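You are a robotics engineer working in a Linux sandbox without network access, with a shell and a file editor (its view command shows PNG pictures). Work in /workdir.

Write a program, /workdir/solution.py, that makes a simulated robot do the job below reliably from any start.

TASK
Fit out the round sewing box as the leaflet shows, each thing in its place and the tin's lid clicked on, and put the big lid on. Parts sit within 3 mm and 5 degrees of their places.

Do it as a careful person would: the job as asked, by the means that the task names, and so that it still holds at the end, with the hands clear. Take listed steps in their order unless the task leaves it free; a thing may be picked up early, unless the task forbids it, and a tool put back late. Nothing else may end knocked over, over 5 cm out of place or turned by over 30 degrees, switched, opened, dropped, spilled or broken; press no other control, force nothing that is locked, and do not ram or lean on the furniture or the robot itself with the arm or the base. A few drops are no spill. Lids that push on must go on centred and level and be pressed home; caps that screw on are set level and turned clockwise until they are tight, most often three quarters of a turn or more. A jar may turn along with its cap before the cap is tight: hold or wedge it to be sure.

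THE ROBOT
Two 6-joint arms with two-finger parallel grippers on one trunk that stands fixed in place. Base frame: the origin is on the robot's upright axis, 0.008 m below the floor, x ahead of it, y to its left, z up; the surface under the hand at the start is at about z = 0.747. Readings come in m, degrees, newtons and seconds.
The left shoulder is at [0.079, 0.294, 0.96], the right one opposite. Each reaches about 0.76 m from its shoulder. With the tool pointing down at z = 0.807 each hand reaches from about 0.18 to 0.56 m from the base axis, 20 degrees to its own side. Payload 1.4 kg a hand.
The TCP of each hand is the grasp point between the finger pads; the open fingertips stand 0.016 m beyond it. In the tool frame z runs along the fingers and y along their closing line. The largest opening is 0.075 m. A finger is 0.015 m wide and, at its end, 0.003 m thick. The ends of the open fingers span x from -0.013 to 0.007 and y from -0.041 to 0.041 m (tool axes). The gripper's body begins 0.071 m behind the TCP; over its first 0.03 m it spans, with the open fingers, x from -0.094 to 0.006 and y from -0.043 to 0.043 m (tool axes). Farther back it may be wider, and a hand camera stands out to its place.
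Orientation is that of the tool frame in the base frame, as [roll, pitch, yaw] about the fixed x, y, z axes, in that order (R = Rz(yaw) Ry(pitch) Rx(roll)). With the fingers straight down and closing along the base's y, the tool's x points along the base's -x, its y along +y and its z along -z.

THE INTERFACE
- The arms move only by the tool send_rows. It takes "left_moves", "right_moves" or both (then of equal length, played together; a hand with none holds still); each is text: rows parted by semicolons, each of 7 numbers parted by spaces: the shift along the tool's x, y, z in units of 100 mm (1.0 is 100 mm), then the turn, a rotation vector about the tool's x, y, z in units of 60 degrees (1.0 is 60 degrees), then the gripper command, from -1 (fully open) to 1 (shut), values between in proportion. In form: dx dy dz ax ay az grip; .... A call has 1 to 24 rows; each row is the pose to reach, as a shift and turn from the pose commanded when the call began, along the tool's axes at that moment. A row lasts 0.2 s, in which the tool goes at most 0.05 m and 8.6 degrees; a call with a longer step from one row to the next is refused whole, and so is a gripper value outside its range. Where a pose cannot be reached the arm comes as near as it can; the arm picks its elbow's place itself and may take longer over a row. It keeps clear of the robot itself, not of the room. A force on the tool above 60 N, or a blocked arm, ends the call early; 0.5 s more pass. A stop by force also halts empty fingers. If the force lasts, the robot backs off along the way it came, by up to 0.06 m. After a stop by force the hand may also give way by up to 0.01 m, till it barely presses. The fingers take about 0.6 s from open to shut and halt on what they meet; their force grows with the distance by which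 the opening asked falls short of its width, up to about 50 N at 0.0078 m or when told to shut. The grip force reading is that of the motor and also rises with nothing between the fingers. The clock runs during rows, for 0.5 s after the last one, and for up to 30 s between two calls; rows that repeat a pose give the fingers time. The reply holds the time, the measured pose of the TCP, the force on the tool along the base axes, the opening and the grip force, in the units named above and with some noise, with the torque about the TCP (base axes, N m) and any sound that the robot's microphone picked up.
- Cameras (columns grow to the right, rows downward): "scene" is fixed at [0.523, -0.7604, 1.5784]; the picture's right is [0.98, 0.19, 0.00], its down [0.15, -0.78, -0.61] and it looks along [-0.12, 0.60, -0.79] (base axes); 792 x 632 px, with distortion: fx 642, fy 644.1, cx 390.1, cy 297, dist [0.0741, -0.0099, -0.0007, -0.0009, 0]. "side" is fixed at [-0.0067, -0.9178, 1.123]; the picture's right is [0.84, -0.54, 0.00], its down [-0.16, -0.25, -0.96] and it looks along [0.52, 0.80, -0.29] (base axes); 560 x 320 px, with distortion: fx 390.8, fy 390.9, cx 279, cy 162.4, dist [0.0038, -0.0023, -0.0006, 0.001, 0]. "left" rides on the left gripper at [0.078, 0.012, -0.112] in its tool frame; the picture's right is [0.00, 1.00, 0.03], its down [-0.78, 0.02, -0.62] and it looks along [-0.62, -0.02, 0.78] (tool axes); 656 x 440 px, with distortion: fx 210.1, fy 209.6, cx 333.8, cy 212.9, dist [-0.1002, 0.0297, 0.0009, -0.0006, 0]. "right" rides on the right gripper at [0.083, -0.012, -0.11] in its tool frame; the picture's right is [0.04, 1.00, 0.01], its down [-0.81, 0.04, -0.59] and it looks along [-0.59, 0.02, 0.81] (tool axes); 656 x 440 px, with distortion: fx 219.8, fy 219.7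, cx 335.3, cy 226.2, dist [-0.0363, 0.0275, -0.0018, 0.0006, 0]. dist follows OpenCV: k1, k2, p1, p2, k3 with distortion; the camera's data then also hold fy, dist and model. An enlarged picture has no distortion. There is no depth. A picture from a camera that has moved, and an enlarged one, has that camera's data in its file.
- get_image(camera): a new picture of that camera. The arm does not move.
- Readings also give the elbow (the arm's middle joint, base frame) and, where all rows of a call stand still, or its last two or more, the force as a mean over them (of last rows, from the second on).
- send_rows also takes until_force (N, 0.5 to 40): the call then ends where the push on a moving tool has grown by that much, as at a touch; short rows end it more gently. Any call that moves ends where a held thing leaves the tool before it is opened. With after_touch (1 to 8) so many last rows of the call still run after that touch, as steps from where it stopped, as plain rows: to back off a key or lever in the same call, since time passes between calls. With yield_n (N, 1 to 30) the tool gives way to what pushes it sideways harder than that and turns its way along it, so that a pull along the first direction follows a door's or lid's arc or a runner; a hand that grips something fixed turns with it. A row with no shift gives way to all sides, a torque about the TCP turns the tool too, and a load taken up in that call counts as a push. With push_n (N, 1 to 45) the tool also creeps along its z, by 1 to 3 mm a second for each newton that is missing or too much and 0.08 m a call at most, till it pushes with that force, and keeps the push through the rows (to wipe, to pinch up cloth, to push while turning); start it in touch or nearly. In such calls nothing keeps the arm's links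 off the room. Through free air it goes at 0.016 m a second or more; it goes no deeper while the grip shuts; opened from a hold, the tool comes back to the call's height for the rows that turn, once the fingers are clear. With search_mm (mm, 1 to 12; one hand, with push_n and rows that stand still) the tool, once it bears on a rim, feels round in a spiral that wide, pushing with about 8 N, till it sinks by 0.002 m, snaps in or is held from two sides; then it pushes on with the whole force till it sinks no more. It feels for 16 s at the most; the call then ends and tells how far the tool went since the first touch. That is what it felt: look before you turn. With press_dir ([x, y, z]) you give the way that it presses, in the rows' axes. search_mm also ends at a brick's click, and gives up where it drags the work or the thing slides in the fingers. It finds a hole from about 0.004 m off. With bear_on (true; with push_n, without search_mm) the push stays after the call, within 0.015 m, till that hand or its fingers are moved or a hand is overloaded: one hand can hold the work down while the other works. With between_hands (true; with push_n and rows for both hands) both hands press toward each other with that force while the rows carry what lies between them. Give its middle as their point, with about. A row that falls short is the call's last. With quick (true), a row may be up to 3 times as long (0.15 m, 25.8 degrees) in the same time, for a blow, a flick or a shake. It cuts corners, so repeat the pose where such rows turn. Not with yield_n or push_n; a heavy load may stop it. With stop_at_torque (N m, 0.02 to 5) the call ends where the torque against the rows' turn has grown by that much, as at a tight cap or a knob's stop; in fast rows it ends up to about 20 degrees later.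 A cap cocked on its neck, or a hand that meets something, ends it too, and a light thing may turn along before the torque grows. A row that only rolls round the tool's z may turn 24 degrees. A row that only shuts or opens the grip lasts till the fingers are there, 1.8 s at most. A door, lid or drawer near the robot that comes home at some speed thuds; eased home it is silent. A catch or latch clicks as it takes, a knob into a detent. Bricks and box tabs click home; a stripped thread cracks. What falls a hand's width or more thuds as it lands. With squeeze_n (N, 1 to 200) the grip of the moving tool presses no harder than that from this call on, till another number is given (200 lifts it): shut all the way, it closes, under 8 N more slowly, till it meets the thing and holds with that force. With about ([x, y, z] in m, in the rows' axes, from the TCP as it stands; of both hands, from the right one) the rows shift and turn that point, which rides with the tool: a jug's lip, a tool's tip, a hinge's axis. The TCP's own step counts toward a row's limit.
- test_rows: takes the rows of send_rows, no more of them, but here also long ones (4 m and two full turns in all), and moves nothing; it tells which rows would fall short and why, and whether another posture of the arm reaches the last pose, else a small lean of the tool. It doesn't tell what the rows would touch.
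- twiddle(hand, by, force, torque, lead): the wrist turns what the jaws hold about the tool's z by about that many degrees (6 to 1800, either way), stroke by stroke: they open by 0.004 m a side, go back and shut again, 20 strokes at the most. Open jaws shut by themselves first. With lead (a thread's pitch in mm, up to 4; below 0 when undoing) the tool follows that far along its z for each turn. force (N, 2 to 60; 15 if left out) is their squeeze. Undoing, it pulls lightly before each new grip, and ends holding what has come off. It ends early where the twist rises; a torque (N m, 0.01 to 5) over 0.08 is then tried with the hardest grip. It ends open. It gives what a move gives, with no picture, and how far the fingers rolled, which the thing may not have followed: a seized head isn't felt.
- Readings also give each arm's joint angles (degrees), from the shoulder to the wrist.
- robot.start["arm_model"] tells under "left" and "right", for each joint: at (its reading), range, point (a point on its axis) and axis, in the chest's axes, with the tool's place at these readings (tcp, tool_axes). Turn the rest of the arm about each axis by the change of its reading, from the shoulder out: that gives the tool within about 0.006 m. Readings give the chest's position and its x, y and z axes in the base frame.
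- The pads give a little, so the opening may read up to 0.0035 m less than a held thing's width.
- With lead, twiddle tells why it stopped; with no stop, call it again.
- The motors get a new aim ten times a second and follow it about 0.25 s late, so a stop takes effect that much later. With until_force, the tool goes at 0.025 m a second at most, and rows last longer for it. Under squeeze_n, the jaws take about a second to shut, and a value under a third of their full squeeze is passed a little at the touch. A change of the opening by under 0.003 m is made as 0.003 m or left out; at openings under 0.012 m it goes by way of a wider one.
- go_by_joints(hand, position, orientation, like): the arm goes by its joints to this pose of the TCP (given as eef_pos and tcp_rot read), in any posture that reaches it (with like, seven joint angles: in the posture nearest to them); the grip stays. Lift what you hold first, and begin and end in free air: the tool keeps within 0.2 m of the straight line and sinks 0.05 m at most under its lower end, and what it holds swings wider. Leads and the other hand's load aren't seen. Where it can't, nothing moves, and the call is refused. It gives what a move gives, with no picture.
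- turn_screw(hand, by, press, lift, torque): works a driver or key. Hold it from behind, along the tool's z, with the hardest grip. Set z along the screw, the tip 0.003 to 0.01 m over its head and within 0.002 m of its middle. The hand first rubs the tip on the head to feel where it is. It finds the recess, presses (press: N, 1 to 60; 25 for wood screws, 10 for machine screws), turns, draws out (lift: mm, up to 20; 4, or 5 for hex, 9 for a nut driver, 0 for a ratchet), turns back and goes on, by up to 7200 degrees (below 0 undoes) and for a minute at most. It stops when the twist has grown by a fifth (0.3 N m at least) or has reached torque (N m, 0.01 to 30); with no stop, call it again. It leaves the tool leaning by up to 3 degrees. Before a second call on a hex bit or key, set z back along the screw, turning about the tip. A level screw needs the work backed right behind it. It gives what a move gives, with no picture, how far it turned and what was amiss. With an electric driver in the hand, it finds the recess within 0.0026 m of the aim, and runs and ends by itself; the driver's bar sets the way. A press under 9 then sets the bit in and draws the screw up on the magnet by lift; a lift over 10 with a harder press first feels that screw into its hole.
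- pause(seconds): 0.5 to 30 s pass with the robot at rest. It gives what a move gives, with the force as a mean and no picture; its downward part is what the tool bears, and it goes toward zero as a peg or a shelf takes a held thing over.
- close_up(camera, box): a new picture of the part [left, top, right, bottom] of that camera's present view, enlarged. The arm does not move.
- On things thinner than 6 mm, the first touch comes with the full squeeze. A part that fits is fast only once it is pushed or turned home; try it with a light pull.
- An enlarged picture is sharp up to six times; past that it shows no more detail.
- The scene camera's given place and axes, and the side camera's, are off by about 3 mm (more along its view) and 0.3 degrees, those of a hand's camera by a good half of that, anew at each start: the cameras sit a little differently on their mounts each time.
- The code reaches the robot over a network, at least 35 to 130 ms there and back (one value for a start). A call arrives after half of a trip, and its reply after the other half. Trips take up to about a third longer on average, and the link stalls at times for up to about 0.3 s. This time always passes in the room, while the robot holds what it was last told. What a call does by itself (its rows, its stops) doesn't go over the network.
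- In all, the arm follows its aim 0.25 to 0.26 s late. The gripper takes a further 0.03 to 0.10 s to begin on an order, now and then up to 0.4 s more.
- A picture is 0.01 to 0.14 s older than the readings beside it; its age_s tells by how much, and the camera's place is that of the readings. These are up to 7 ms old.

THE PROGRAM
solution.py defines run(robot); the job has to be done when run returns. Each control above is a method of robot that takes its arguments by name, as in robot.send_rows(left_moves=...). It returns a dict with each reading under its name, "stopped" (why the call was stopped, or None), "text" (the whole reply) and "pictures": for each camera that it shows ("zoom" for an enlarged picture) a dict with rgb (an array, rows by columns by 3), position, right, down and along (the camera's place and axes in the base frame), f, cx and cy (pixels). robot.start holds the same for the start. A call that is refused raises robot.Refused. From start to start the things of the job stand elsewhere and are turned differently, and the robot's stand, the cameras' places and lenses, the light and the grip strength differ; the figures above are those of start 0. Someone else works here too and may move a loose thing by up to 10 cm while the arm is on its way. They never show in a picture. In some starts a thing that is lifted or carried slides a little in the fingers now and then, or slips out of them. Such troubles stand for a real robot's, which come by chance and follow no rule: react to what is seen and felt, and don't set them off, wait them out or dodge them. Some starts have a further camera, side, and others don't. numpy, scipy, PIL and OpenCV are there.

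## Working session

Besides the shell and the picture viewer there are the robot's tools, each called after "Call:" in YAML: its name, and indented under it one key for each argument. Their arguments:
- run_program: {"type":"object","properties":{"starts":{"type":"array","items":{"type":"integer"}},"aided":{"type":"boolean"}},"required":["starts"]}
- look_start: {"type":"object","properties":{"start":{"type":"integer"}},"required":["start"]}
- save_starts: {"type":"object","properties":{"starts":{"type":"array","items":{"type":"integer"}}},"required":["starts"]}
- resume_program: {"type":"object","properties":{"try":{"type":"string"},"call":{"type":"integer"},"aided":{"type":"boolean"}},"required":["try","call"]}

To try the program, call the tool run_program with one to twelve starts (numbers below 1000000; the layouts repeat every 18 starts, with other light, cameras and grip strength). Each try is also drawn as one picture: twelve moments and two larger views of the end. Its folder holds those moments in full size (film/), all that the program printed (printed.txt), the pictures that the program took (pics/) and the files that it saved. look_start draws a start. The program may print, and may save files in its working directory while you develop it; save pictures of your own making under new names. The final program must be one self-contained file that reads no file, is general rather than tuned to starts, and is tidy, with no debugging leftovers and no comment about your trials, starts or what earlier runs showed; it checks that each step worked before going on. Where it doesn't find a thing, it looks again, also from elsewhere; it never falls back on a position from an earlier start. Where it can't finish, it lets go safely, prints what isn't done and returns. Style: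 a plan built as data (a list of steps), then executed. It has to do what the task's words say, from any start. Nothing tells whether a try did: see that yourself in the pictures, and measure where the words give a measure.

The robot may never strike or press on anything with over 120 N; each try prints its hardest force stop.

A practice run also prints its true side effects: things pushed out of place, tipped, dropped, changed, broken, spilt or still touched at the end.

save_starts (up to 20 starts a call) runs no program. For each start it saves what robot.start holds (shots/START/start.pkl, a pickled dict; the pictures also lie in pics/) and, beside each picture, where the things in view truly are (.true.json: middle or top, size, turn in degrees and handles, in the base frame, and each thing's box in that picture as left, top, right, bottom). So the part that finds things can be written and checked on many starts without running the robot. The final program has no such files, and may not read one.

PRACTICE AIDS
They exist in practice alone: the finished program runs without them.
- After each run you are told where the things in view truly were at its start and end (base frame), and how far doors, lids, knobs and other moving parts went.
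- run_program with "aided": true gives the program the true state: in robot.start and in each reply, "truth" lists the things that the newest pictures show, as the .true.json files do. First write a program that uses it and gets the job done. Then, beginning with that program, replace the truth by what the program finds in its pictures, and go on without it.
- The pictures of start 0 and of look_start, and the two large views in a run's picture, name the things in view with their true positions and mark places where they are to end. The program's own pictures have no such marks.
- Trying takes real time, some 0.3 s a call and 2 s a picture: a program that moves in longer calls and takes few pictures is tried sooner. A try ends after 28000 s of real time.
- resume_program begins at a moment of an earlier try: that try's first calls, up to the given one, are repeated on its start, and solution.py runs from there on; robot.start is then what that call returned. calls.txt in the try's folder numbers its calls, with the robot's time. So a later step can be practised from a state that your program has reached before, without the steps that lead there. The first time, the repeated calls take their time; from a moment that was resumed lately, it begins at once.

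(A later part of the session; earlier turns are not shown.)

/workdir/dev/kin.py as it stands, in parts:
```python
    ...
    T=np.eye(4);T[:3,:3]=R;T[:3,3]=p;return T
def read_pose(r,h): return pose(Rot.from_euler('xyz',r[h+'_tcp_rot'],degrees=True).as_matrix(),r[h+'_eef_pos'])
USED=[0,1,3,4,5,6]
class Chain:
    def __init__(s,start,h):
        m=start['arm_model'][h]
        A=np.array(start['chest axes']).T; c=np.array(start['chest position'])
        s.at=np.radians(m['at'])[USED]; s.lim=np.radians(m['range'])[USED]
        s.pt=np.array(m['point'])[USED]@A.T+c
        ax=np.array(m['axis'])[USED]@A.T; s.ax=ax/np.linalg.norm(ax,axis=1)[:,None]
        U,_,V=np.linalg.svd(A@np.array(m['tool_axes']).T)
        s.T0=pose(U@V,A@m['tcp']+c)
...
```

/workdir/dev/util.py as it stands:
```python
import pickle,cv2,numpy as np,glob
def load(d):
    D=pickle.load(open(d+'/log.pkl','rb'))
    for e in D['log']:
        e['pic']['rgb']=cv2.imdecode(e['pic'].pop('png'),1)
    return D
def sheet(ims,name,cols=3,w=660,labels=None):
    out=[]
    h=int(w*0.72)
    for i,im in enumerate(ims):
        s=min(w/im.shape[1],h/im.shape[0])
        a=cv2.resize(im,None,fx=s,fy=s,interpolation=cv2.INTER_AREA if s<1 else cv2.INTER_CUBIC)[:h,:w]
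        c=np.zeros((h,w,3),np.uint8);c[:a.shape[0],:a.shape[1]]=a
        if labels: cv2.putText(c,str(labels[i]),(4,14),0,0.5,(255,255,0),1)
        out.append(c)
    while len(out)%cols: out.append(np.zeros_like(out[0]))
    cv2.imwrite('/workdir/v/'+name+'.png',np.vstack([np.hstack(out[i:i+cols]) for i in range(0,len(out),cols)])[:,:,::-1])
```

View /workdir/v/a.png

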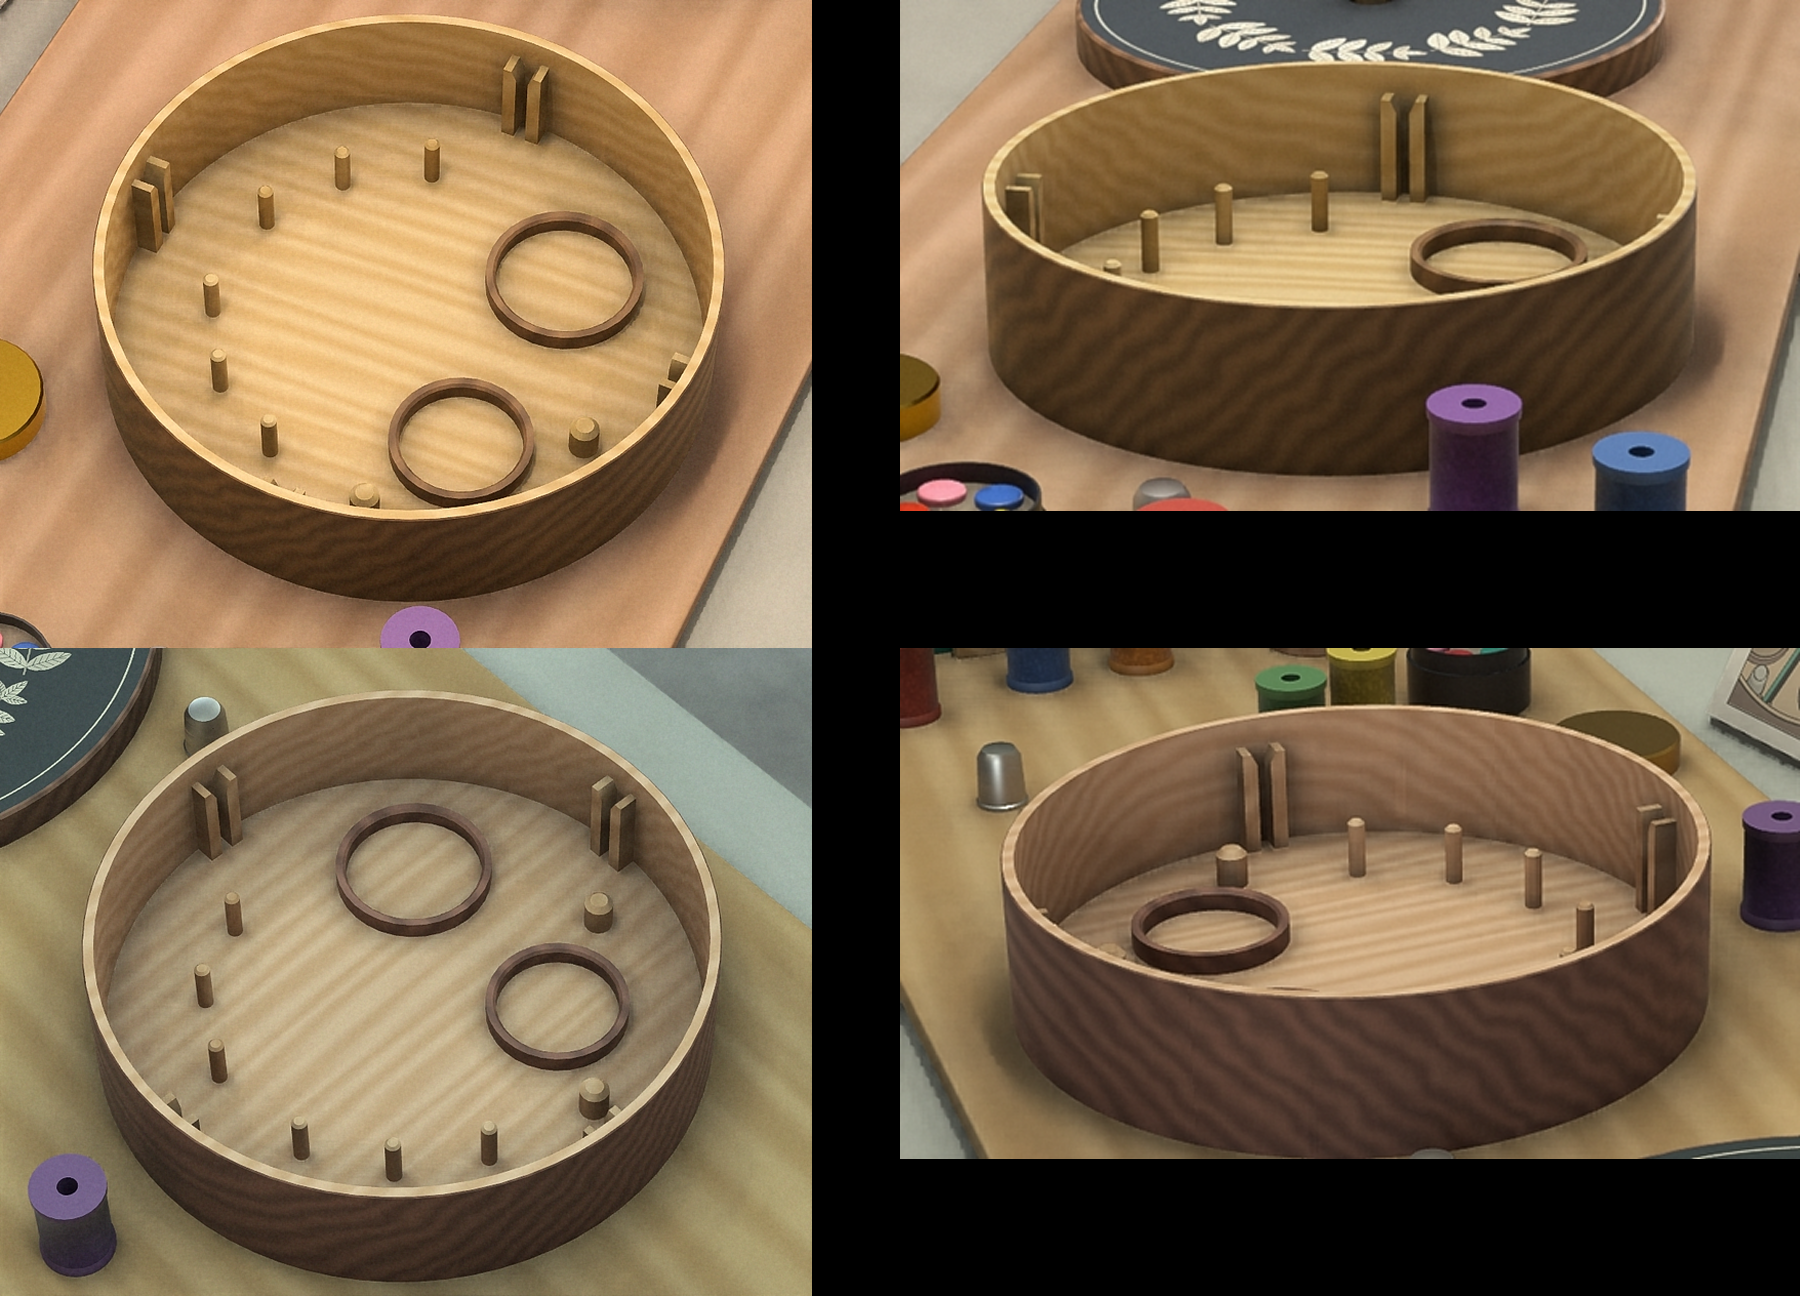

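```bash
cd /workdir; mkdir -p src; cat > src/a_geom.py <<'EOF'
import itertools
from dataclasses import dataclass, field

import cv2
import numpy as np
from scipy.ndimage import gaussian_filter1d
from scipy.spatial import ConvexHull
from scipy.spatial.transform import Rotation

MM = 1e-3
DEG = np.pi / 180
UP = np.array([0.0, 0.0, 1.0])


# ---------------------------------------------------------------- geometry

def turn(vector):
    return Rotation.from_rotvec(vector).as_matrix()


def turn_of(matrix):
    return Rotation.from_matrix(matrix).as_rotvec()


def pose(place=(0, 0, 0), axes=np.eye(3)):
    frame = np.eye(4)
    frame[:3, :3], frame[:3, 3] = axes, place
    return frame


def upright(place, yaw=0.0):
    return pose(place, turn(UP * yaw))


def yaw_of(frame):
    return np.arctan2(frame[1, 0], frame[0, 0])


def tilt_of(frame):
    return np.arccos(np.clip(frame[2, 2], -1, 1))


def inverse(frame):
    return pose(-frame[:3, :3].T @ frame[:3, 3], frame[:3, :3].T)


def apply(frame, points):
    return np.asarray(points) @ frame[:3, :3].T + frame[:3, 3]


def shifted(frame, shift):
    return pose(shift) @ frame


def twisted(frame, twist, pivot=None):
    """The frame, turned by twist[3:] about the pivot and shifted by twist[:3]."""
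    pivot = frame[:3, 3] if pivot is None else pivot
    axes = turn(twist[3:])
    return pose(pivot - axes @ pivot + twist[:3], axes) @ frame


def twist_between(start, end):
    return np.r_[end[:3, 3] - start[:3, 3], turn_of(end[:3, :3] @ start[:3, :3].T)]


def norm(vectors):
    return np.linalg.norm(vectors, axis=-1)


def unit(vectors):
    return vectors / np.maximum(norm(vectors), 1e-12)[..., None]


def wrap(angle, period=2 * np.pi):
    return (angle + period / 2) % period - period / 2


def heading(angle):
    return np.stack([np.cos(angle), np.sin(angle), np.zeros_like(angle)], -1)


class Tube:
    """An upright ring or, without a bore, a cylinder; given in millimetres."""

    def __init__(self, radius, foot, top, bore=0.0, at=(0, 0)):
        self.radius, self.foot, self.top, self.bore = (v * MM for v in (radius, foot, top, bore))
        self.at = np.array(at) * MM

    def distance(self, points):
        out = norm(points[..., :2] - self.at)
        across = np.maximum(out - self.radius, self.bore - out if self.bore else -1)
        along = np.maximum(points[..., 2] - self.top, self.foot - points[..., 2])
        return np.where((across > 0) & (along > 0), np.hypot(across, along), np.maximum(across, along))

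    def hides(self, points, eye, margin):
        ray = eye - points
        ends = np.array([self.foot - margin, self.top + margin]) - points[:, 2:]
        ends = np.sort(ends / np.where(ray[:, 2:] == 0, 1e-9, ray[:, 2:]), 1).clip(0, 1)
        start, way = points[:, :2] - self.at, ray[:, :2]
        nearest = np.clip(-(start * way).sum(1) / ((way * way).sum(1) + 1e-12), *ends.T)
        out = norm(start[:, None] + np.c_[nearest, ends][..., None] * way[:, None])
        return (ends[:, 1] > ends[:, 0]) & (out[:, 0] < self.radius + margin) & (out.max(1) > self.bore - margin)


class Hull:
    """The convex body round some corners; given in millimetres."""

    def __init__(self, corners):
        planes = ConvexHull(np.array(list(corners), float) * MM).equations
        self.planes = np.unique(planes.round(7), axis=0)

    def distance(self, points):
        return (points @ self.planes[:, :3].T + self.planes[:, 3]).max(-1)

    def hides(self, points, eye, margin):
        gap = points @ self.planes[:, :3].T + self.planes[:, 3] - margin
        rate = (eye - points) @ self.planes[:, :3].T
        cross = -gap / np.where(rate == 0, 1e-12, rate)
        return np.where(rate < 0, cross, 0).max(1).clip(0) < np.where(rate >= 0, cross, 1).min(1).clip(None, 1)


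def block(xs, ys, zs):
    return Hull(itertools.product(xs, ys, zs))
EOF
cat > src/b_vision.py <<'EOF'


# ---------------------------------------------------------------- outlines
# An outline is a table with a row for each sample of an edge: its place (3), the edge's
# direction (3), the way to its lighter side (3, zero where either may be) and a weight.

def samples(places, directions, lighter, weight):
    columns = np.broadcast_arrays(np.asarray(places) * MM, directions, np.asarray(lighter, float))
    return np.c_[np.hstack(columns), np.full(len(places), float(weight))]


def circle(radius, z, count, at=(0, 0), lighter=0, half=0, weight=1):
    """A level circle; lighter is 1 for outside and -1 for inside, half 1 for the near and -1 for the far half."""
    out = heading(np.arange(count) * 2 * np.pi / count)
    rows = samples(out * radius + [*at, z], np.cross(UP, out), out * lighter, weight)
    return lambda eye: rows[half * (out * (eye - rows[:, :3])).sum(1) >= 0]


def line(start, end, count, lighter=(0, 0, 0), weight=1):
    way = np.subtract(end, start).astype(float)
    rows = samples(start + np.outer((np.arange(count) + 0.5) / count, way), unit(way), lighter, weight)
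    return lambda eye: rows


def flanks(low, high, count, at=(0, 0), weight=1):
    """The two sides of a cone between two (radius, z) pairs, as seen from the eye."""
    radius, z = (low + np.outer((np.arange(count) + 0.5) / count, np.subtract(high, low))).T
    slope = (high[0] - low[0]) / (high[1] - low[1])

    def seen_from(eye):
        away = eye / MM - [*at, low[1]]
        cosine = (low[0] + slope * away[2]) / max(norm(away[:2]), 1e-6)
        if abs(cosine) > 0.9:
            return np.empty((0, 10))
        outs = heading(np.arctan2(away[1], away[0]) + np.array([-1, 1]) * np.arccos(cosine))
        return np.vstack([samples(np.outer(radius, out) + np.outer(z, UP) + [*at, 0],
                                  unit(out * slope + UP), (0, 0, 0), weight) for out in outs])
    return seen_from


@dataclass(eq=False)
class Shape:
    radius: float
    height: float
    solids: list
    edges: list = field(default_factory=list)


@dataclass(eq=False)
class Body:
    shape: Shape
    frame: np.ndarray

    def distance(self, points):
        local = apply(inverse(self.frame), points)
        return np.min([solid.distance(local) for solid in self.shape.solids], 0)

    def hides(self, points, eye, margin):
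        back = inverse(self.frame)
        points, eye = apply(back, points), apply(back, eye)
        return np.any([solid.hides(points, eye, margin) for solid in self.shape.solids], 0)

    def outline(self, eye, others=()):
        """The edges that can be seen from the eye, in the frame that the body stands in."""
        local_eye = apply(inverse(self.frame), eye)
        rows = np.vstack([edge(local_eye) for edge in self.shape.edges])
        axes = self.frame[:3, :3].T
        rows = np.c_[apply(self.frame, rows[:, :3]), rows[:, 3:6] @ axes, rows[:, 6:9] @ axes, rows[:, 9]]
        rows = rows[~self.hides(rows[:, :3], eye, -0.15 * MM)]
        for other in others:
            rows = rows[~other.hides(rows[:, :3], eye, 0.5 * MM)]
        return rows


# ---------------------------------------------------------------- pictures

class View:
    """A picture with its camera."""

    BINS = 16

    def __init__(self, picture, correction=np.eye(4)):
        self.rgb = np.asarray(picture["rgb"])
        self.size = np.array(self.rgb.shape[1::-1])
        self.focal = np.array([picture["f"], picture.get("fy", picture["f"])])
        self.centre = np.array([picture["cx"], picture["cy"]])
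        self.lens = np.array(picture.get("dist", np.zeros(5)))
        axes = np.array([picture[key] for key in ("right", "down", "along")]).T
        self.frame = correction @ pose(picture["position"], turn(turn_of(axes)))
        self.tones = np.log(cv2.GaussianBlur(self.rgb.astype(np.float32), (0, 0), 0.8) + 12)
        self.maps = None

    @property
    def eye(self):
        return self.frame[:3, 3]

    def project(self, points):
        local = (points - self.eye) @ self.frame[:3, :3]
        x, y = np.moveaxis(local[..., :2] / np.maximum(local[..., 2:], 1e-3), -1, 0).clip(-4, 4)
        k1, k2, p1, p2, k3 = self.lens
        r = np.minimum(x * x + y * y, 4.5)
        gain = 1 + r * (k1 + r * (k2 + r * k3))
        bent = [x * gain + 2 * p1 * x * y + p2 * (r + 2 * x * x), y * gain + p1 * (r + 2 * y * y) + 2 * p2 * x * y]
        return np.stack(bent, -1) * self.focal + self.centre

    def holds(self, pixels, margin=2):
        return np.all((pixels >= margin) & (pixels <= self.size - 1 - margin), -1)

    def scale(self, point):
        """Pixels for a metre at that point."""
        return self.focal[0] / max((point - self.eye) @ self.frame[:3, 2], 0.03)

    def read(self, image, pixels):
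        flat = pixels.reshape(-1, 2).astype(np.float32)
        grid = np.resize(flat, (len(flat) // 1024 + 1, 1024, 2))
        values = cv2.remap(image, grid, None, cv2.INTER_LINEAR, borderMode=cv2.BORDER_REPLICATE)
        return values.reshape(-1, *image.shape[2:])[:len(flat)].reshape(pixels.shape[:-1] + image.shape[2:])

    def trace(self, rows):
        """Pixels of an outline, their normals (toward the lighter side) and whether that side is known."""
        places = rows[..., :3]
        pixels = self.project(places)
        normals = unit(self.project(places + 1e-4 * rows[..., 3:6]) - pixels)[..., ::-1] * [1, -1]
        side = (normals * (self.project(places + 1e-4 * rows[..., 6:9]) - pixels)).sum(-1)
        return pixels, np.where(side[..., None] < 0, -normals, normals), side != 0

    def edge_maps(self):
        """How much each pixel looks like an edge: for each direction with a lighter side, then without."""
        if self.maps is None:
            smooth = cv2.GaussianBlur(self.tones, (0, 0), 0.8)
            gx, gy = (cv2.Sobel(smooth, cv2.CV_32F, 1 - k, k) / 8 for k in (0, 1))
            maps = np.empty((self.BINS * 3 // 2, *gx.shape[:2]), np.float32)
            for k, (c, s, _) in enumerate(heading(np.arange(self.BINS // 2) * 2 * np.pi / self.BINS).astype("f")):
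                across, along = c * gx + s * gy, c * gy - s * gx
                either = saturate(np.maximum(contrast(across) - contrast(along), 0))
                rising = across.sum(-1) > 0
                maps[k], maps[k + self.BINS // 2], maps[k + self.BINS] = either * rising, either * ~rising, either
            self.maps = maps
        return self.maps

    def spread_maps(self, reach):
        """The edge maps, forgiving by that many pixels, and the factor that they are shrunk by."""
        shrink = max(1, int(reach / 1.5))
        kernel = np.ones((2 * int(reach * 0.6) + 1,) * 2, np.uint8)
        small = [cv2.dilate(m, kernel)[::shrink, ::shrink] for m in self.edge_maps()]
        return np.array([cv2.GaussianBlur(m, (0, 0), 0.6 * reach / shrink) for m in small]), shrink

    def support(self, spread, pixels, normals, sided):
        maps, shrink = spread
        bins = np.rint(np.arctan2(normals[..., 1], normals[..., 0]) * self.BINS / 2 / np.pi).astype(int)
        bins = np.where(sided, bins % self.BINS, self.BINS + bins % (self.BINS // 2))
        cells = np.rint(pixels / shrink).astype(int).clip(0, np.array(maps.shape[:0:-1]) - 1)
        return np.where(self.holds(pixels), maps[bins, cells[..., 1], cells[..., 0]], 0.25)


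def contrast(slopes):
    """The size of a change of tone, in which a change of hue counts more than one of light."""
    light = slopes.mean(-1)
    return np.sqrt(light ** 2 + 3 * ((slopes - light[..., None]) ** 2).sum(-1))


def saturate(strength):
    return strength ** 2 / (strength ** 2 + 0.02 ** 2)


# ---------------------------------------------------------------- fitting shapes to pictures

@dataclass
class Fit:
    frame: np.ndarray
    score: float
    seen: float
    doubt: np.ndarray


def leeway(shift, height=None, lean=0.0, spin=0.0):
    """How far a guess may be off, as twists: sideways and up in mm, lean and spin in degrees."""
    return np.diag(np.r_[np.array([shift, shift, shift if height is None else height]) * MM,
                         np.array([lean, lean, spin]) * DEG])


def pixel_rates(view, places, pivot, twists):
    moves = twists[:, None, :3] + np.cross(twists[:, None, 3:], places - pivot)
    return (view.project(places + 1e-3 * moves) - view.project(places)) * 1e3


def search(view, body, others, twists, pivot):
    """The amounts of the twists that best lay the body's outline on the picture's edges."""
    random = np.random.default_rng(0)
    amounts = np.zeros(len(twists))
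    trials = random.normal(size=(2500, len(twists))) * 1.2
    reach = None
    while reach is None or reach > 1.3:
        rows = Body(body.shape, twisted(body.frame, amounts @ twists, pivot)).outline(view.eye, others)
        rows = rows[view.holds(view.project(rows[:, :3]))]
        if len(rows) < 8:
            break
        rows = rows[random.permutation(len(rows))[:260]]
        pixels, normals, sided = view.trace(rows)
        rates = pixel_rates(view, rows[:, :3], pivot, twists)
        across = (rates * normals).sum(-1)
        stiffness = across @ across.T / len(rows)
        reach = max(1.3, 0.22 * np.sqrt(np.trace(stiffness)) if reach is None else 0.55 * reach)
        spread = view.spread_maps(reach)
        jitter = np.linalg.cholesky(np.linalg.inv(stiffness / (0.7 * reach) ** 2 + 4 * np.eye(len(twists))))
        for _ in range(3):
            moved = pixels + np.tensordot(trials - amounts, rates, 1)
            worth = view.support(spread, moved, normals, sided) @ rows[:, 9] / rows[:, 9].sum()
            best = trials[np.argsort(0.003 * (trials ** 2).sum(1) - worth)[:40]]
            trials = np.vstack([best, best.repeat(14, 0) + random.normal(size=(560, len(twists))) @ jitter.T])
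        amounts = best[0]
    return amounts


def edge_peaks(view, pixels, normals, sided, reach=7):
    """Offsets (pixels along the normals) and strengths of the edges near each sample."""
    steps = np.arange(-reach - 1, reach + 1.1, 0.5)
    along = normals[:, None, None, ::-1] * [1, -1] * np.linspace(-2, 2, 3)[:, None]
    profile = view.read(view.tones, (pixels[:, None] + normals[:, None] * steps[:, None])[:, :, None] + along).mean(2)
    slopes = gaussian_filter1d(np.exp(profile), 1.2, 1, order=1) * 2 / np.exp(profile).mean(1, keepdims=True)
    strength = np.where(sided[:, None] & (slopes.sum(-1) < 0), 0, contrast(slopes))
    before, here, after = strength[:, :-2], strength[:, 1:-1], strength[:, 2:]
    peak = (here > before) & (here >= after)
    offsets = steps[1:-1] + peak * 0.25 * (after - before) / np.maximum(2 * here - before - after, 1e-9)
    return offsets, peak * saturate(here)


def fit(views, body, others, twists, pivot=None, searching=True):
    """Lay the body's outline on the pictures' edges, moving it by the twists."""
    pivot = body.frame[:3, 3] if pivot is None else pivot
    twists = twists[norm(twists) > 0]
    amounts = search(views[0], body, others, twists, pivot) if searching else np.zeros(len(twists))
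    for blur in (2.0, 1.2, 0.8):
        placed = Body(body.shape, twisted(body.frame, amounts @ twists, pivot))
        parts = []
        for view in views:
            rows = placed.outline(view.eye, others)
            rows = rows[view.holds(view.project(rows[:, :3]), 4)]
            pixels, normals, sided = view.trace(rows)
            across = (pixel_rates(view, rows[:, :3], pivot, twists) * normals).sum(-1).T
            parts.append((across, *edge_peaks(view, pixels, normals, sided), rows[:, 9]))
        across, offsets, strengths, weights = (np.concatenate(column) for column in zip(*parts))
        if len(weights) < 8:
            return Fit(body.frame, 0.0, 0.0, twists.T @ twists)
        step = np.zeros_like(amounts)
        for _ in range(8):
            pull = strengths * np.exp(-0.5 * ((offsets - (across @ step)[:, None]) / blur) ** 2)
            total = pull.sum(1)
            trust = weights * total / (total + 0.25)
            stiffness = across.T * trust @ across + np.eye(len(twists))
            step = np.linalg.solve(stiffness, across.T * trust @ ((pull * offsets).sum(1) / (total + 1e-9)) - amounts)
        amounts = amounts + step
    found = (strengths * np.exp(-0.5 * ((offsets - (across @ step)[:, None]) / 1.2) ** 2)).max(1)
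    return Fit(twisted(body.frame, amounts @ twists, pivot), found @ weights / weights.sum(), weights.sum(),
               twists.T @ np.linalg.inv(stiffness) @ twists)
EOF
cat >> dev/util.py <<'EOF'
def lib(*parts):
    import types,sys
    m=types.ModuleType('lib');sys.modules['lib']=m
    fs=sorted(glob.glob('/workdir/src/*.py'))
    src=''.join(open(f).read() for f in fs if not parts or f.split('/')[-1][0] in parts)
    open('/tmp/lib_all.py','w').write(src)
    exec(compile(src,'/tmp/lib_all.py','exec'),m.__dict__)
    return m
def draw(view,rows,im=None,col=(0,255,0),s=1):
    im=cv2.resize(view.rgb,None,fx=s,fy=s,interpolation=cv2.INTER_CUBIC) if im is None else im
    for p in view.project(rows[:,:3]):
        if abs(p).max()<5000: cv2.circle(im,tuple(np.rint(((p+.5)*s-.5)*16).astype(int).tolist()),14,col,-1,cv2.LINE_AA,4)
    return im
RUNS=sorted(glob.glob('/workdir/runs/00[45]_start*'))
def truth(D,name):
    return [t for t in D['truth'] if t['name']==name]
EOF
cd dev; cat > g1.py <<'EOF'
from util import *
m=lib();globals().update({k:v for k,v in m.__dict__.items() if k[0]!='_'})
box=Shape(.11,.052,[Tube(110,0,52,106)],[circle(110,52,120,lighter=-1),circle(106,52,120,lighter=1),circle(110,0,60),flanks((110,0),(110,52),6)])
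ims=[]
for d in RUNS:
    D=load(d);t=truth(D,'round sewing box')[0]
    T=upright([*t['centre'][:2],t['foot_top_z'][0]],(t['yaw']+90)*DEG)
    v=View(D['log'][1]['pic'])
    f=fit([v],Body(box,T),[],leeway(8,8,0.3))
    print(d[-7:],(twist_between(T,f.frame)/[MM,MM,MM,DEG,DEG,DEG]).round(1),round(f.score,2))
    if d.endswith(('13','15')):
        g=np.mgrid[115:-115:-.25,115:-115:-.25].transpose(1,2,0)*MM
        im=v.read(v.rgb,v.project(apply(f.frame,np.dstack([g,np.full(g.shape[:2],4*MM)]))))
        im=im.copy()
        for k in range(20,920,40): im[k,::4]=(0,255,255);im[::4,k]=(0,255,255)
        im[460]=im[:,460]=(255,0,0)
        ims.append(im)
cv2.imwrite('../v/a.png',np.hstack(ims)[:,:,::-1])
EOF
time python3 g1.py
```

```text
_start0 [ 2.5  8.9  0.   0.2 -0.2 -0. ] 0.85
_start4 [ 6.   1.9  0.3 -0.2 -0.1  0. ] 0.86
_start1 [ 7.5 -1.9 -3.3  0.1 -0.4 -0. ] 0.86
start13 [ 4.5 -6.4  6.7 -0.3 -0.2 -0. ] 0.86
start15 [ 3.2  1.3  4.5 -0.  -0.1  0. ] 0.87
start17 [ 0.1  1.6  2.1 -0.1 -0.   0. ] 0.89
_start2 [ 8.7  0.4 -2.   0.1 -0.5 -0. ] 0.88
_start3 [ 2.2 -3.  -1.4  0.  -0.1  0. ] 0.87
_start6 [ 3.7 -9.9 -1.9 -0.1 -0.3  0. ] 0.85
_start8 [ -4.1 -12.3  -4.7  -0.   -0.1   0. ] 0.88
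real	0m9.319s
user	0m11.768s
sys	0m0.749s
```

View /workdir/v/a.png

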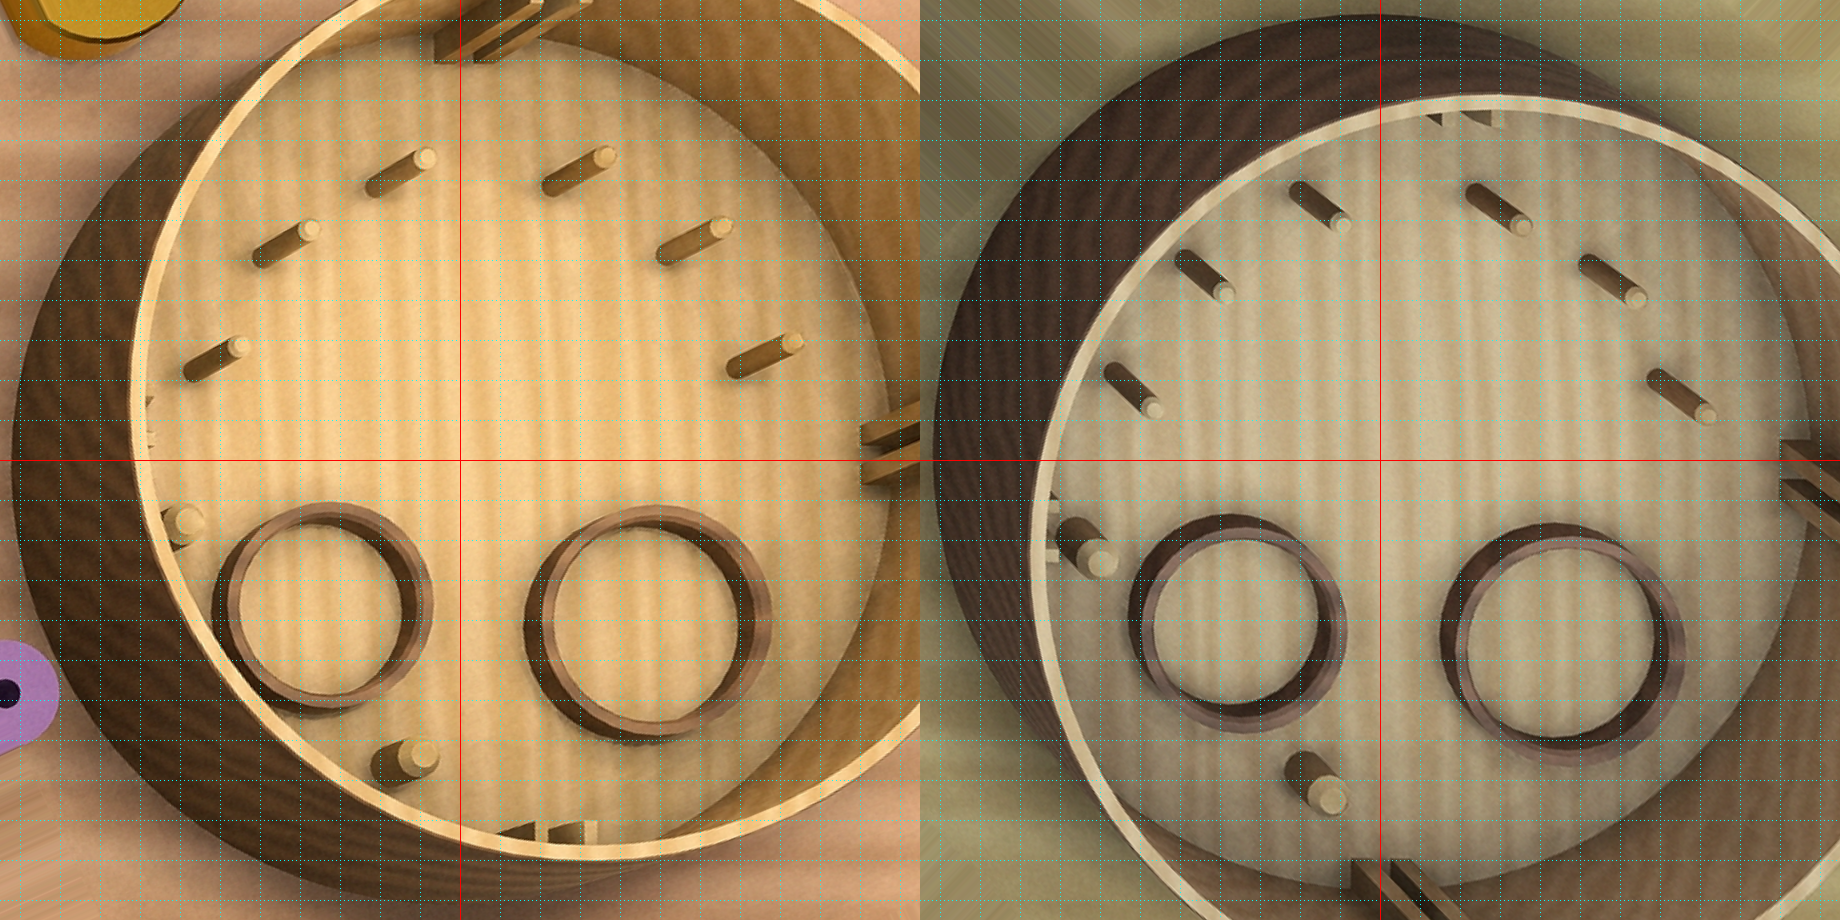

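```bash
cd /workdir/dev; cat > bundle.py <<'EOF'
from util import *
m=lib('a','b');globals().update({k:v for k,v in m.__dict__.items() if k[0]!='_'})
cv2.setNumThreads(1)
def rpose(r,h): return pose(r[h+'_eef_pos'],Rotation.from_euler('xyz',r[h+'_tcp_rot'],degrees=True).as_matrix())
FINGER=[(16,-8,4,2.5),(0,-19,6,6),(-14,-31,6,10),(-40,-68,7,27),(-60,-94,7,27)]
def gripper(w):
    s=[block((-94,8),(-45,45),(-100,-58))]
    for side in(-1,1):
        for part in(FINGER[:3],FINGER[2:]):
            s.append(Hull((x,side*(w/MM/2+y),z) for z,a,b,t in part for x in(a-1.5,b+1.5) for y in(-1.5,t+1.5)))
    return Shape(.1,.1,s)
def bundle(build,P,obs,free,iters=3):
    P=dict(P)
    for it in range(iters):
        sh=build(P);n=len(free);H=np.eye(n)*1.0;g=np.zeros(n)
        pert=[build({**P,k:P[k]+1e-4}) for k in free]
        sc=[]
        for o in obs:
            v=o['view'];f=fit([v],Body(sh,o['T']),o['others'],o['tw'],o.get('pivot'),searching=False);o['T']=f.frame;o['score']=f.score;sc.append(f.score)
            if f.score<0.4: continue
            eye=apply(inverse(f.frame),v.eye)
            rows=np.vstack([e(eye) for e in sh.edges]);R=f.frame[:3,:3].T
            try: dP=np.array([(np.vstack([e(eye) for e in s.edges])[:,:3]-rows[:,:3])@R for s in pert])
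            except ValueError: continue
            rows=np.c_[apply(f.frame,rows[:,:3]),rows[:,3:6]@R,rows[:,6:9]@R,rows[:,9]]
            ok=~Body(sh,f.frame).hides(rows[:,:3],v.eye,-.15*MM)&v.holds(v.project(rows[:,:3]),4)
            for b in o['others']: ok&=~b.hides(rows[:,:3],v.eye,.5*MM)
            rows=rows[ok];dP=dP[:,ok]
            px,nr,sd=v.trace(rows)
            tw=o['tw'][norm(o['tw'])>0]
            A=(pixel_rates(v,rows[:,:3],o.get('pivot',f.frame[:3,3]),tw)*nr).sum(-1).T
            B=((v.project(rows[:,:3]+dP)-px)*nr).sum(-1).T*1e4
            off,st=edge_peaks(v,px,nr,sd);blur=[3,2,1.5,1.0][min(it,3)]
            pull=st*np.exp(-.5*(off/blur)**2);tot=pull.sum(1);w=tot/(tot+.25);r=(pull*off).sum(1)/(tot+1e-9)
            K=np.linalg.inv(A.T*w@A+np.eye(len(tw)));C=B.T*w@A
            H+=B.T*w@B-C@K@C.T;g+=B.T*w@r-C@K@(A.T*w@r)
        d=np.linalg.solve(H,g)
        for k,x in zip(free,d):P[k]+=x
    print('score',np.round(np.percentile(sc,[5,50,95]),2),' '.join('%s=%.2f'%(k,P[k]) for k in free), 'last step %.2f'%abs(d).max())
    return P
EOF
cat > g2.py <<'EOF'
from bundle import *
P=dict(R=110,Ri=106,H=52,F=5,pr=2.6,ph=22,p1x=22,p1y=67,p2x=50,p2y=50,p3x=67,p3y=22,ax=-39,ay=37.5,ai=22.5,ao=25.5,bx=-43,by=-43.5,bi=25.5,bo=28.5,rh=11,rc=9.5,s1x=-19,s1y=76.5,s2x=-77,s2y=19,sr=5,sh=14,gr=100,gi=3,go=6.5,gh=40)
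def build(P):
    globals().update(P)
    S=[Tube(R,0,H,Ri),Tube(R,0,F)]
    E=[circle(R,H,100,lighter=-1),circle(Ri,H,100,lighter=1),circle(R,0,50),flanks((R,0),(R,H),5),circle(Ri,F,70,lighter=-1)]
    for at,i,o in(((ax,ay),ai,ao),((bx,by),bi,bo)):
        S.append(Tube(o,F,rc,i,at))
        E+=[circle(o,F,36,at,1,1),circle(o,rh,36,at,1,-1),circle(i,F,36,at,-1,-1),circle(i,rc,36,at,-1,1)]
    for at,r,h in[((x,s*y),pr,ph) for x,y in((p1x,p1y),(p2x,p2y),(p3x,p3y)) for s in(1,-1)]+[((s1x,s1y),sr,sh),((s2x,s2y),sr,sh)]:
        S.append(Tube(r,F,h,0,at));E+=[flanks((r,F),(r,h),4,at),circle(r,F,8,at,1,1),circle(r,h,8,at,-1,1)]
    for k in range(4):
        A=turn(UP*k*np.pi/2)
        for s in(1,-1):
            S.append(Hull(np.array(list(itertools.product((gr,Ri),(s*gi,s*go),(F,gh-3))))@A.T))
            E+=[line(A@(gr,s*y,F),A@(gr,s*y,gh-4),4) for y in(gi,go)]+[line(A@(gr,s*go,gh),A@(105,s*go,gh),2)]
    return Shape(.11,.052,S,E)
obs=[]
for d in RUNS:
    D=load(d);t=truth(D,'round sewing box')[0]
    T=upright([*t['centre'][:2],t['foot_top_z'][0]],(t['yaw']+90)*DEG)
    for e in D['log']:
        if e['tag']!='box':continue
        v=View(e['pic']);tw=leeway(8,8,0.3,1)
        f=fit([v],Body(build(P),T),[],tw);v.maps=None
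        obs.append(dict(view=v,T=f.frame,others=[],tw=tw))
free=[k for k in P if k!='R']
P=bundle(build,P,obs,free,6)
ims=[];obs2=[];lab=[]
for d in RUNS[:5]:
    D=load(d);t=truth(D,'round sewing box')[0]
    T=upright([*t['centre'][:2],t['foot_top_z'][0]],(t['yaw']+90)*DEG)
    for e in D['log']:
        if e['tag']!='overz':continue
        h=e['cam'];G=rpose(e['read'],h);v=View(e['pic']);oth=[Body(gripper(e['read'][h+'_gripper_width']),G)];tw=leeway(7,7,3,3)
        f=fit([v],Body(build(P),T),oth,tw,G[:3,3]);v.maps=None
        obs2.append(dict(view=v,T=f.frame,others=oth,tw=tw,pivot=G[:3,3]))
        if d in RUNS[:2]: print(d[-2:],h[0],np.round(e['read'][h+'_joint angles']).astype(int)[[0,1,3,4,5,6]],(twist_between(G,T@inverse(f.frame)@G)/[MM,MM,MM,DEG,DEG,DEG]).round(1),round(f.score,2))
        if d==RUNS[0]: ims.append(draw(v,Body(build(P),f.frame).outline(v.eye,oth)))
P=bundle(build,P,obs2,free,6)
sheet(ims[2::4][:6],'a')
EOF
export OMP_NUM_THREADS=1; time python3 g2.py
```

```text
score [0.11 0.92 0.93] Ri=106.34 H=52.62 F=6.57 pr=2.76 ph=25.66 p1x=22.04 p1y=67.82 p2x=50.42 p2y=50.44 p3x=67.83 p3y=22.04 ax=-38.36 ay=38.32 ai=21.88 ao=25.56 bx=-42.63 by=-42.65 bi=24.88 bo=28.57 rh=13.49 rc=12.45 s1x=-19.20 s1y=76.99 s2x=-76.98 s2y=19.21 sr=5.17 sh=17.64 gr=98.47 gi=2.35 go=7.35 gh=42.27 last step 0.31
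t0 l [48 40 54 85 90  0] [-4.4 -5.  -2.2 -0.3 -2.3  0.9] 0.86
t0 l [48 30 72 53 90  0] [-4.8 -4.3  0.2 -0.3 -1.9  1. ] 0.87
t0 l [48 60 37 83 90  0] [-3.8 -3.9 -3.  -0.2 -2.3  0.8] 0.86
t0 l [44 59 43 70 96 35] [-3.7 -3.4 -2.5 -0.2 -2.   0.7] 0.84
t0 l [ 53  59  42  70  84 -35] [-2.3 -2.7 -2.9 -0.2 -2.2  1. ] 0.86
t0 l [48 49 68 33 90  0] [-4.3 -3.  -1.4 -0.2 -1.7  0.8] 0.83
t0 l [48 51 59 54 90  0] [-3.3 -2.8 -1.6 -0.2 -2.1  0.9] 0.86
t0 l [43 47 66 67 90 65] [-3.1 -3.3 -3.2  0.  -2.3  0.8] 0.86
t0 l [ 53  48  65  67  90 -64] [-1.6 -2.2 -2.7 -0.2 -2.3  1.1] 0.86
t0 l [48 32 98 13 90  0] [-4.1 -2.3  0.6 -0.3 -1.7  1. ] 0.85
t0 l [ 46  37  86  28 104  24] [-4.7 -3.1  1.3 -0.5 -1.9  0.8] 0.84
t0 l [ 50  37  86  28  76 -24] [-2.3 -1.6 -0.9 -0.1 -1.8  1.2] 0.87
t0 r [34 16 91 73 90  0] [ 2.4 -0.6 -2.8 -0.   0.1  1.9] 0.87
t0 r [ 34   9 100  46  90   0] [ 2.5  0.1 -2.6 -0.7 -0.2  2.1] 0.81
t0 r [35 32 86 62 90  0] [ 3.5 -1.3 -3.1  0.   0.1  1.8] 0.86
t0 r [ 40  33  88  50  85 -34] [ 3.4 -0.3 -3.5 -0.4 -0.1  1.8] 0.8
t0 r [29 33 89 50 95 34] [ 1.5 -1.5 -3.2 -0.3  0.3  2.2] 0.81
t0 r [ 35  28 103  20  90   0] [ 4.1 -1.7 -3.4 -1.  -0.1  1.8] 0.72
t0 r [35 29 97 38 90  0] [ 3.3 -1.2 -3.  -0.5 -0.1  2. ] 0.83
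t0 r [ 41  26 100  53  90 -63] [ 2.   1.  -4.1 -0.2  0.3  1.8] 0.81
t0 r [ 28  27 100  54  90  63] [ 0.2 -2.4 -3.  -0.1 -0.1  2.1] 0.81
t0 r [ 35  13 125   4  90   0] [ 3.7 -1.2 -2.6 -1.2 -0.3  1.8] 0.81
t0 r [ 37  18 115  18  76 -24] [ 3.5 -0.3 -2.8 -0.8 -0.6  1.7] 0.76
t0 r [ 32  18 115  18 104  24] [ 2.5 -2.  -2.3 -0.9  0.2  2. ] 0.81
t4 l [46 51 39 65 90  0] [ 3.9 10.6 -6.8  4.1  0.4 -2.8] 0.91
t4 l [46 46 75 22 90  0] [  3.8  11.2 -10.    4.5   0.1  -2.5] 0.93
t4 l [ 45  54  58  39 104  24] [ 1.6 11.5 -7.7  4.5  1.  -2.8] 0.91
t4 l [ 48  54  58  39  76 -24] [ 7.1 12.1 -9.3  3.9 -0.3 -2.3] 0.92
t4 r [27 24 82 74 90  0] [-0.2 -3.7 -2.1 -1.3  0.2 -2.7] 0.94
t4 r [27 16 94 46 90  0] [ 0.3 -3.1 -4.2 -0.3  1.  -2.7] 0.93
t4 r [27 40 75 65 90  0] [ 0.9 -3.8 -2.3 -1.3  0.2 -2.7] 0.93
t4 r [ 32  41  78  54  85 -34] [ 1.6 -5.7 -3.4 -1.2  0.7 -3. ] 0.91
t4 r [22 41 77 53 95 34] [ 0.1 -3.2 -3.8 -0.9  0.5 -2.6] 0.91
t4 r [26 35 93 22 90  0] [ 2.1 -5.8 -6.3 -0.2  1.1 -3. ] 0.93
t4 r [26 37 87 41 90  0] [ 1.4 -5.7 -4.  -0.7  0.7 -2.9] 0.93
t4 r [ 32  34  91  56  90 -64] [ 1.4 -6.  -2.9 -1.2  0.4 -2.9] 0.91
t4 r [21 34 91 56 90 64] [-0.1 -3.5 -4.  -1.6  0.6 -2.6] 0.93
t4 r [ 26  20 117   5  90   0] [ 1.7 -4.1 -6.2  0.1  1.3 -2.6] 0.9
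t4 r [ 29  25 107  19  76 -24] [ 2.1 -5.  -5.5 -0.6  1.6 -2.9] 0.93
t4 r [ 24  25 107  19 104  24] [ 1.2 -3.6 -4.5  0.1  0.6 -2.4] 0.91
score [0.81 0.92 0.94] Ri=106.43 H=54.78 F=8.57 pr=2.76 ph=27.70 p1x=22.12 p1y=67.91 p2x=50.54 p2y=50.48 p3x=67.97 p3y=22.05 ax=-38.36 ay=38.37 ai=21.91 ao=25.68 bx=-42.59 by=-42.74 bi=24.92 bo=28.69 rh=15.33 rc=14.41 s1x=-19.20 s1y=77.11 s2x=-77.06 s2y=19.20 sr=5.20 sh=19.59 gr=98.50 gi=2.31 go=7.51 gh=44.72 last step 0.39
real	1m18.:00s
user	1m16.905s
sys	0m2.071s
```

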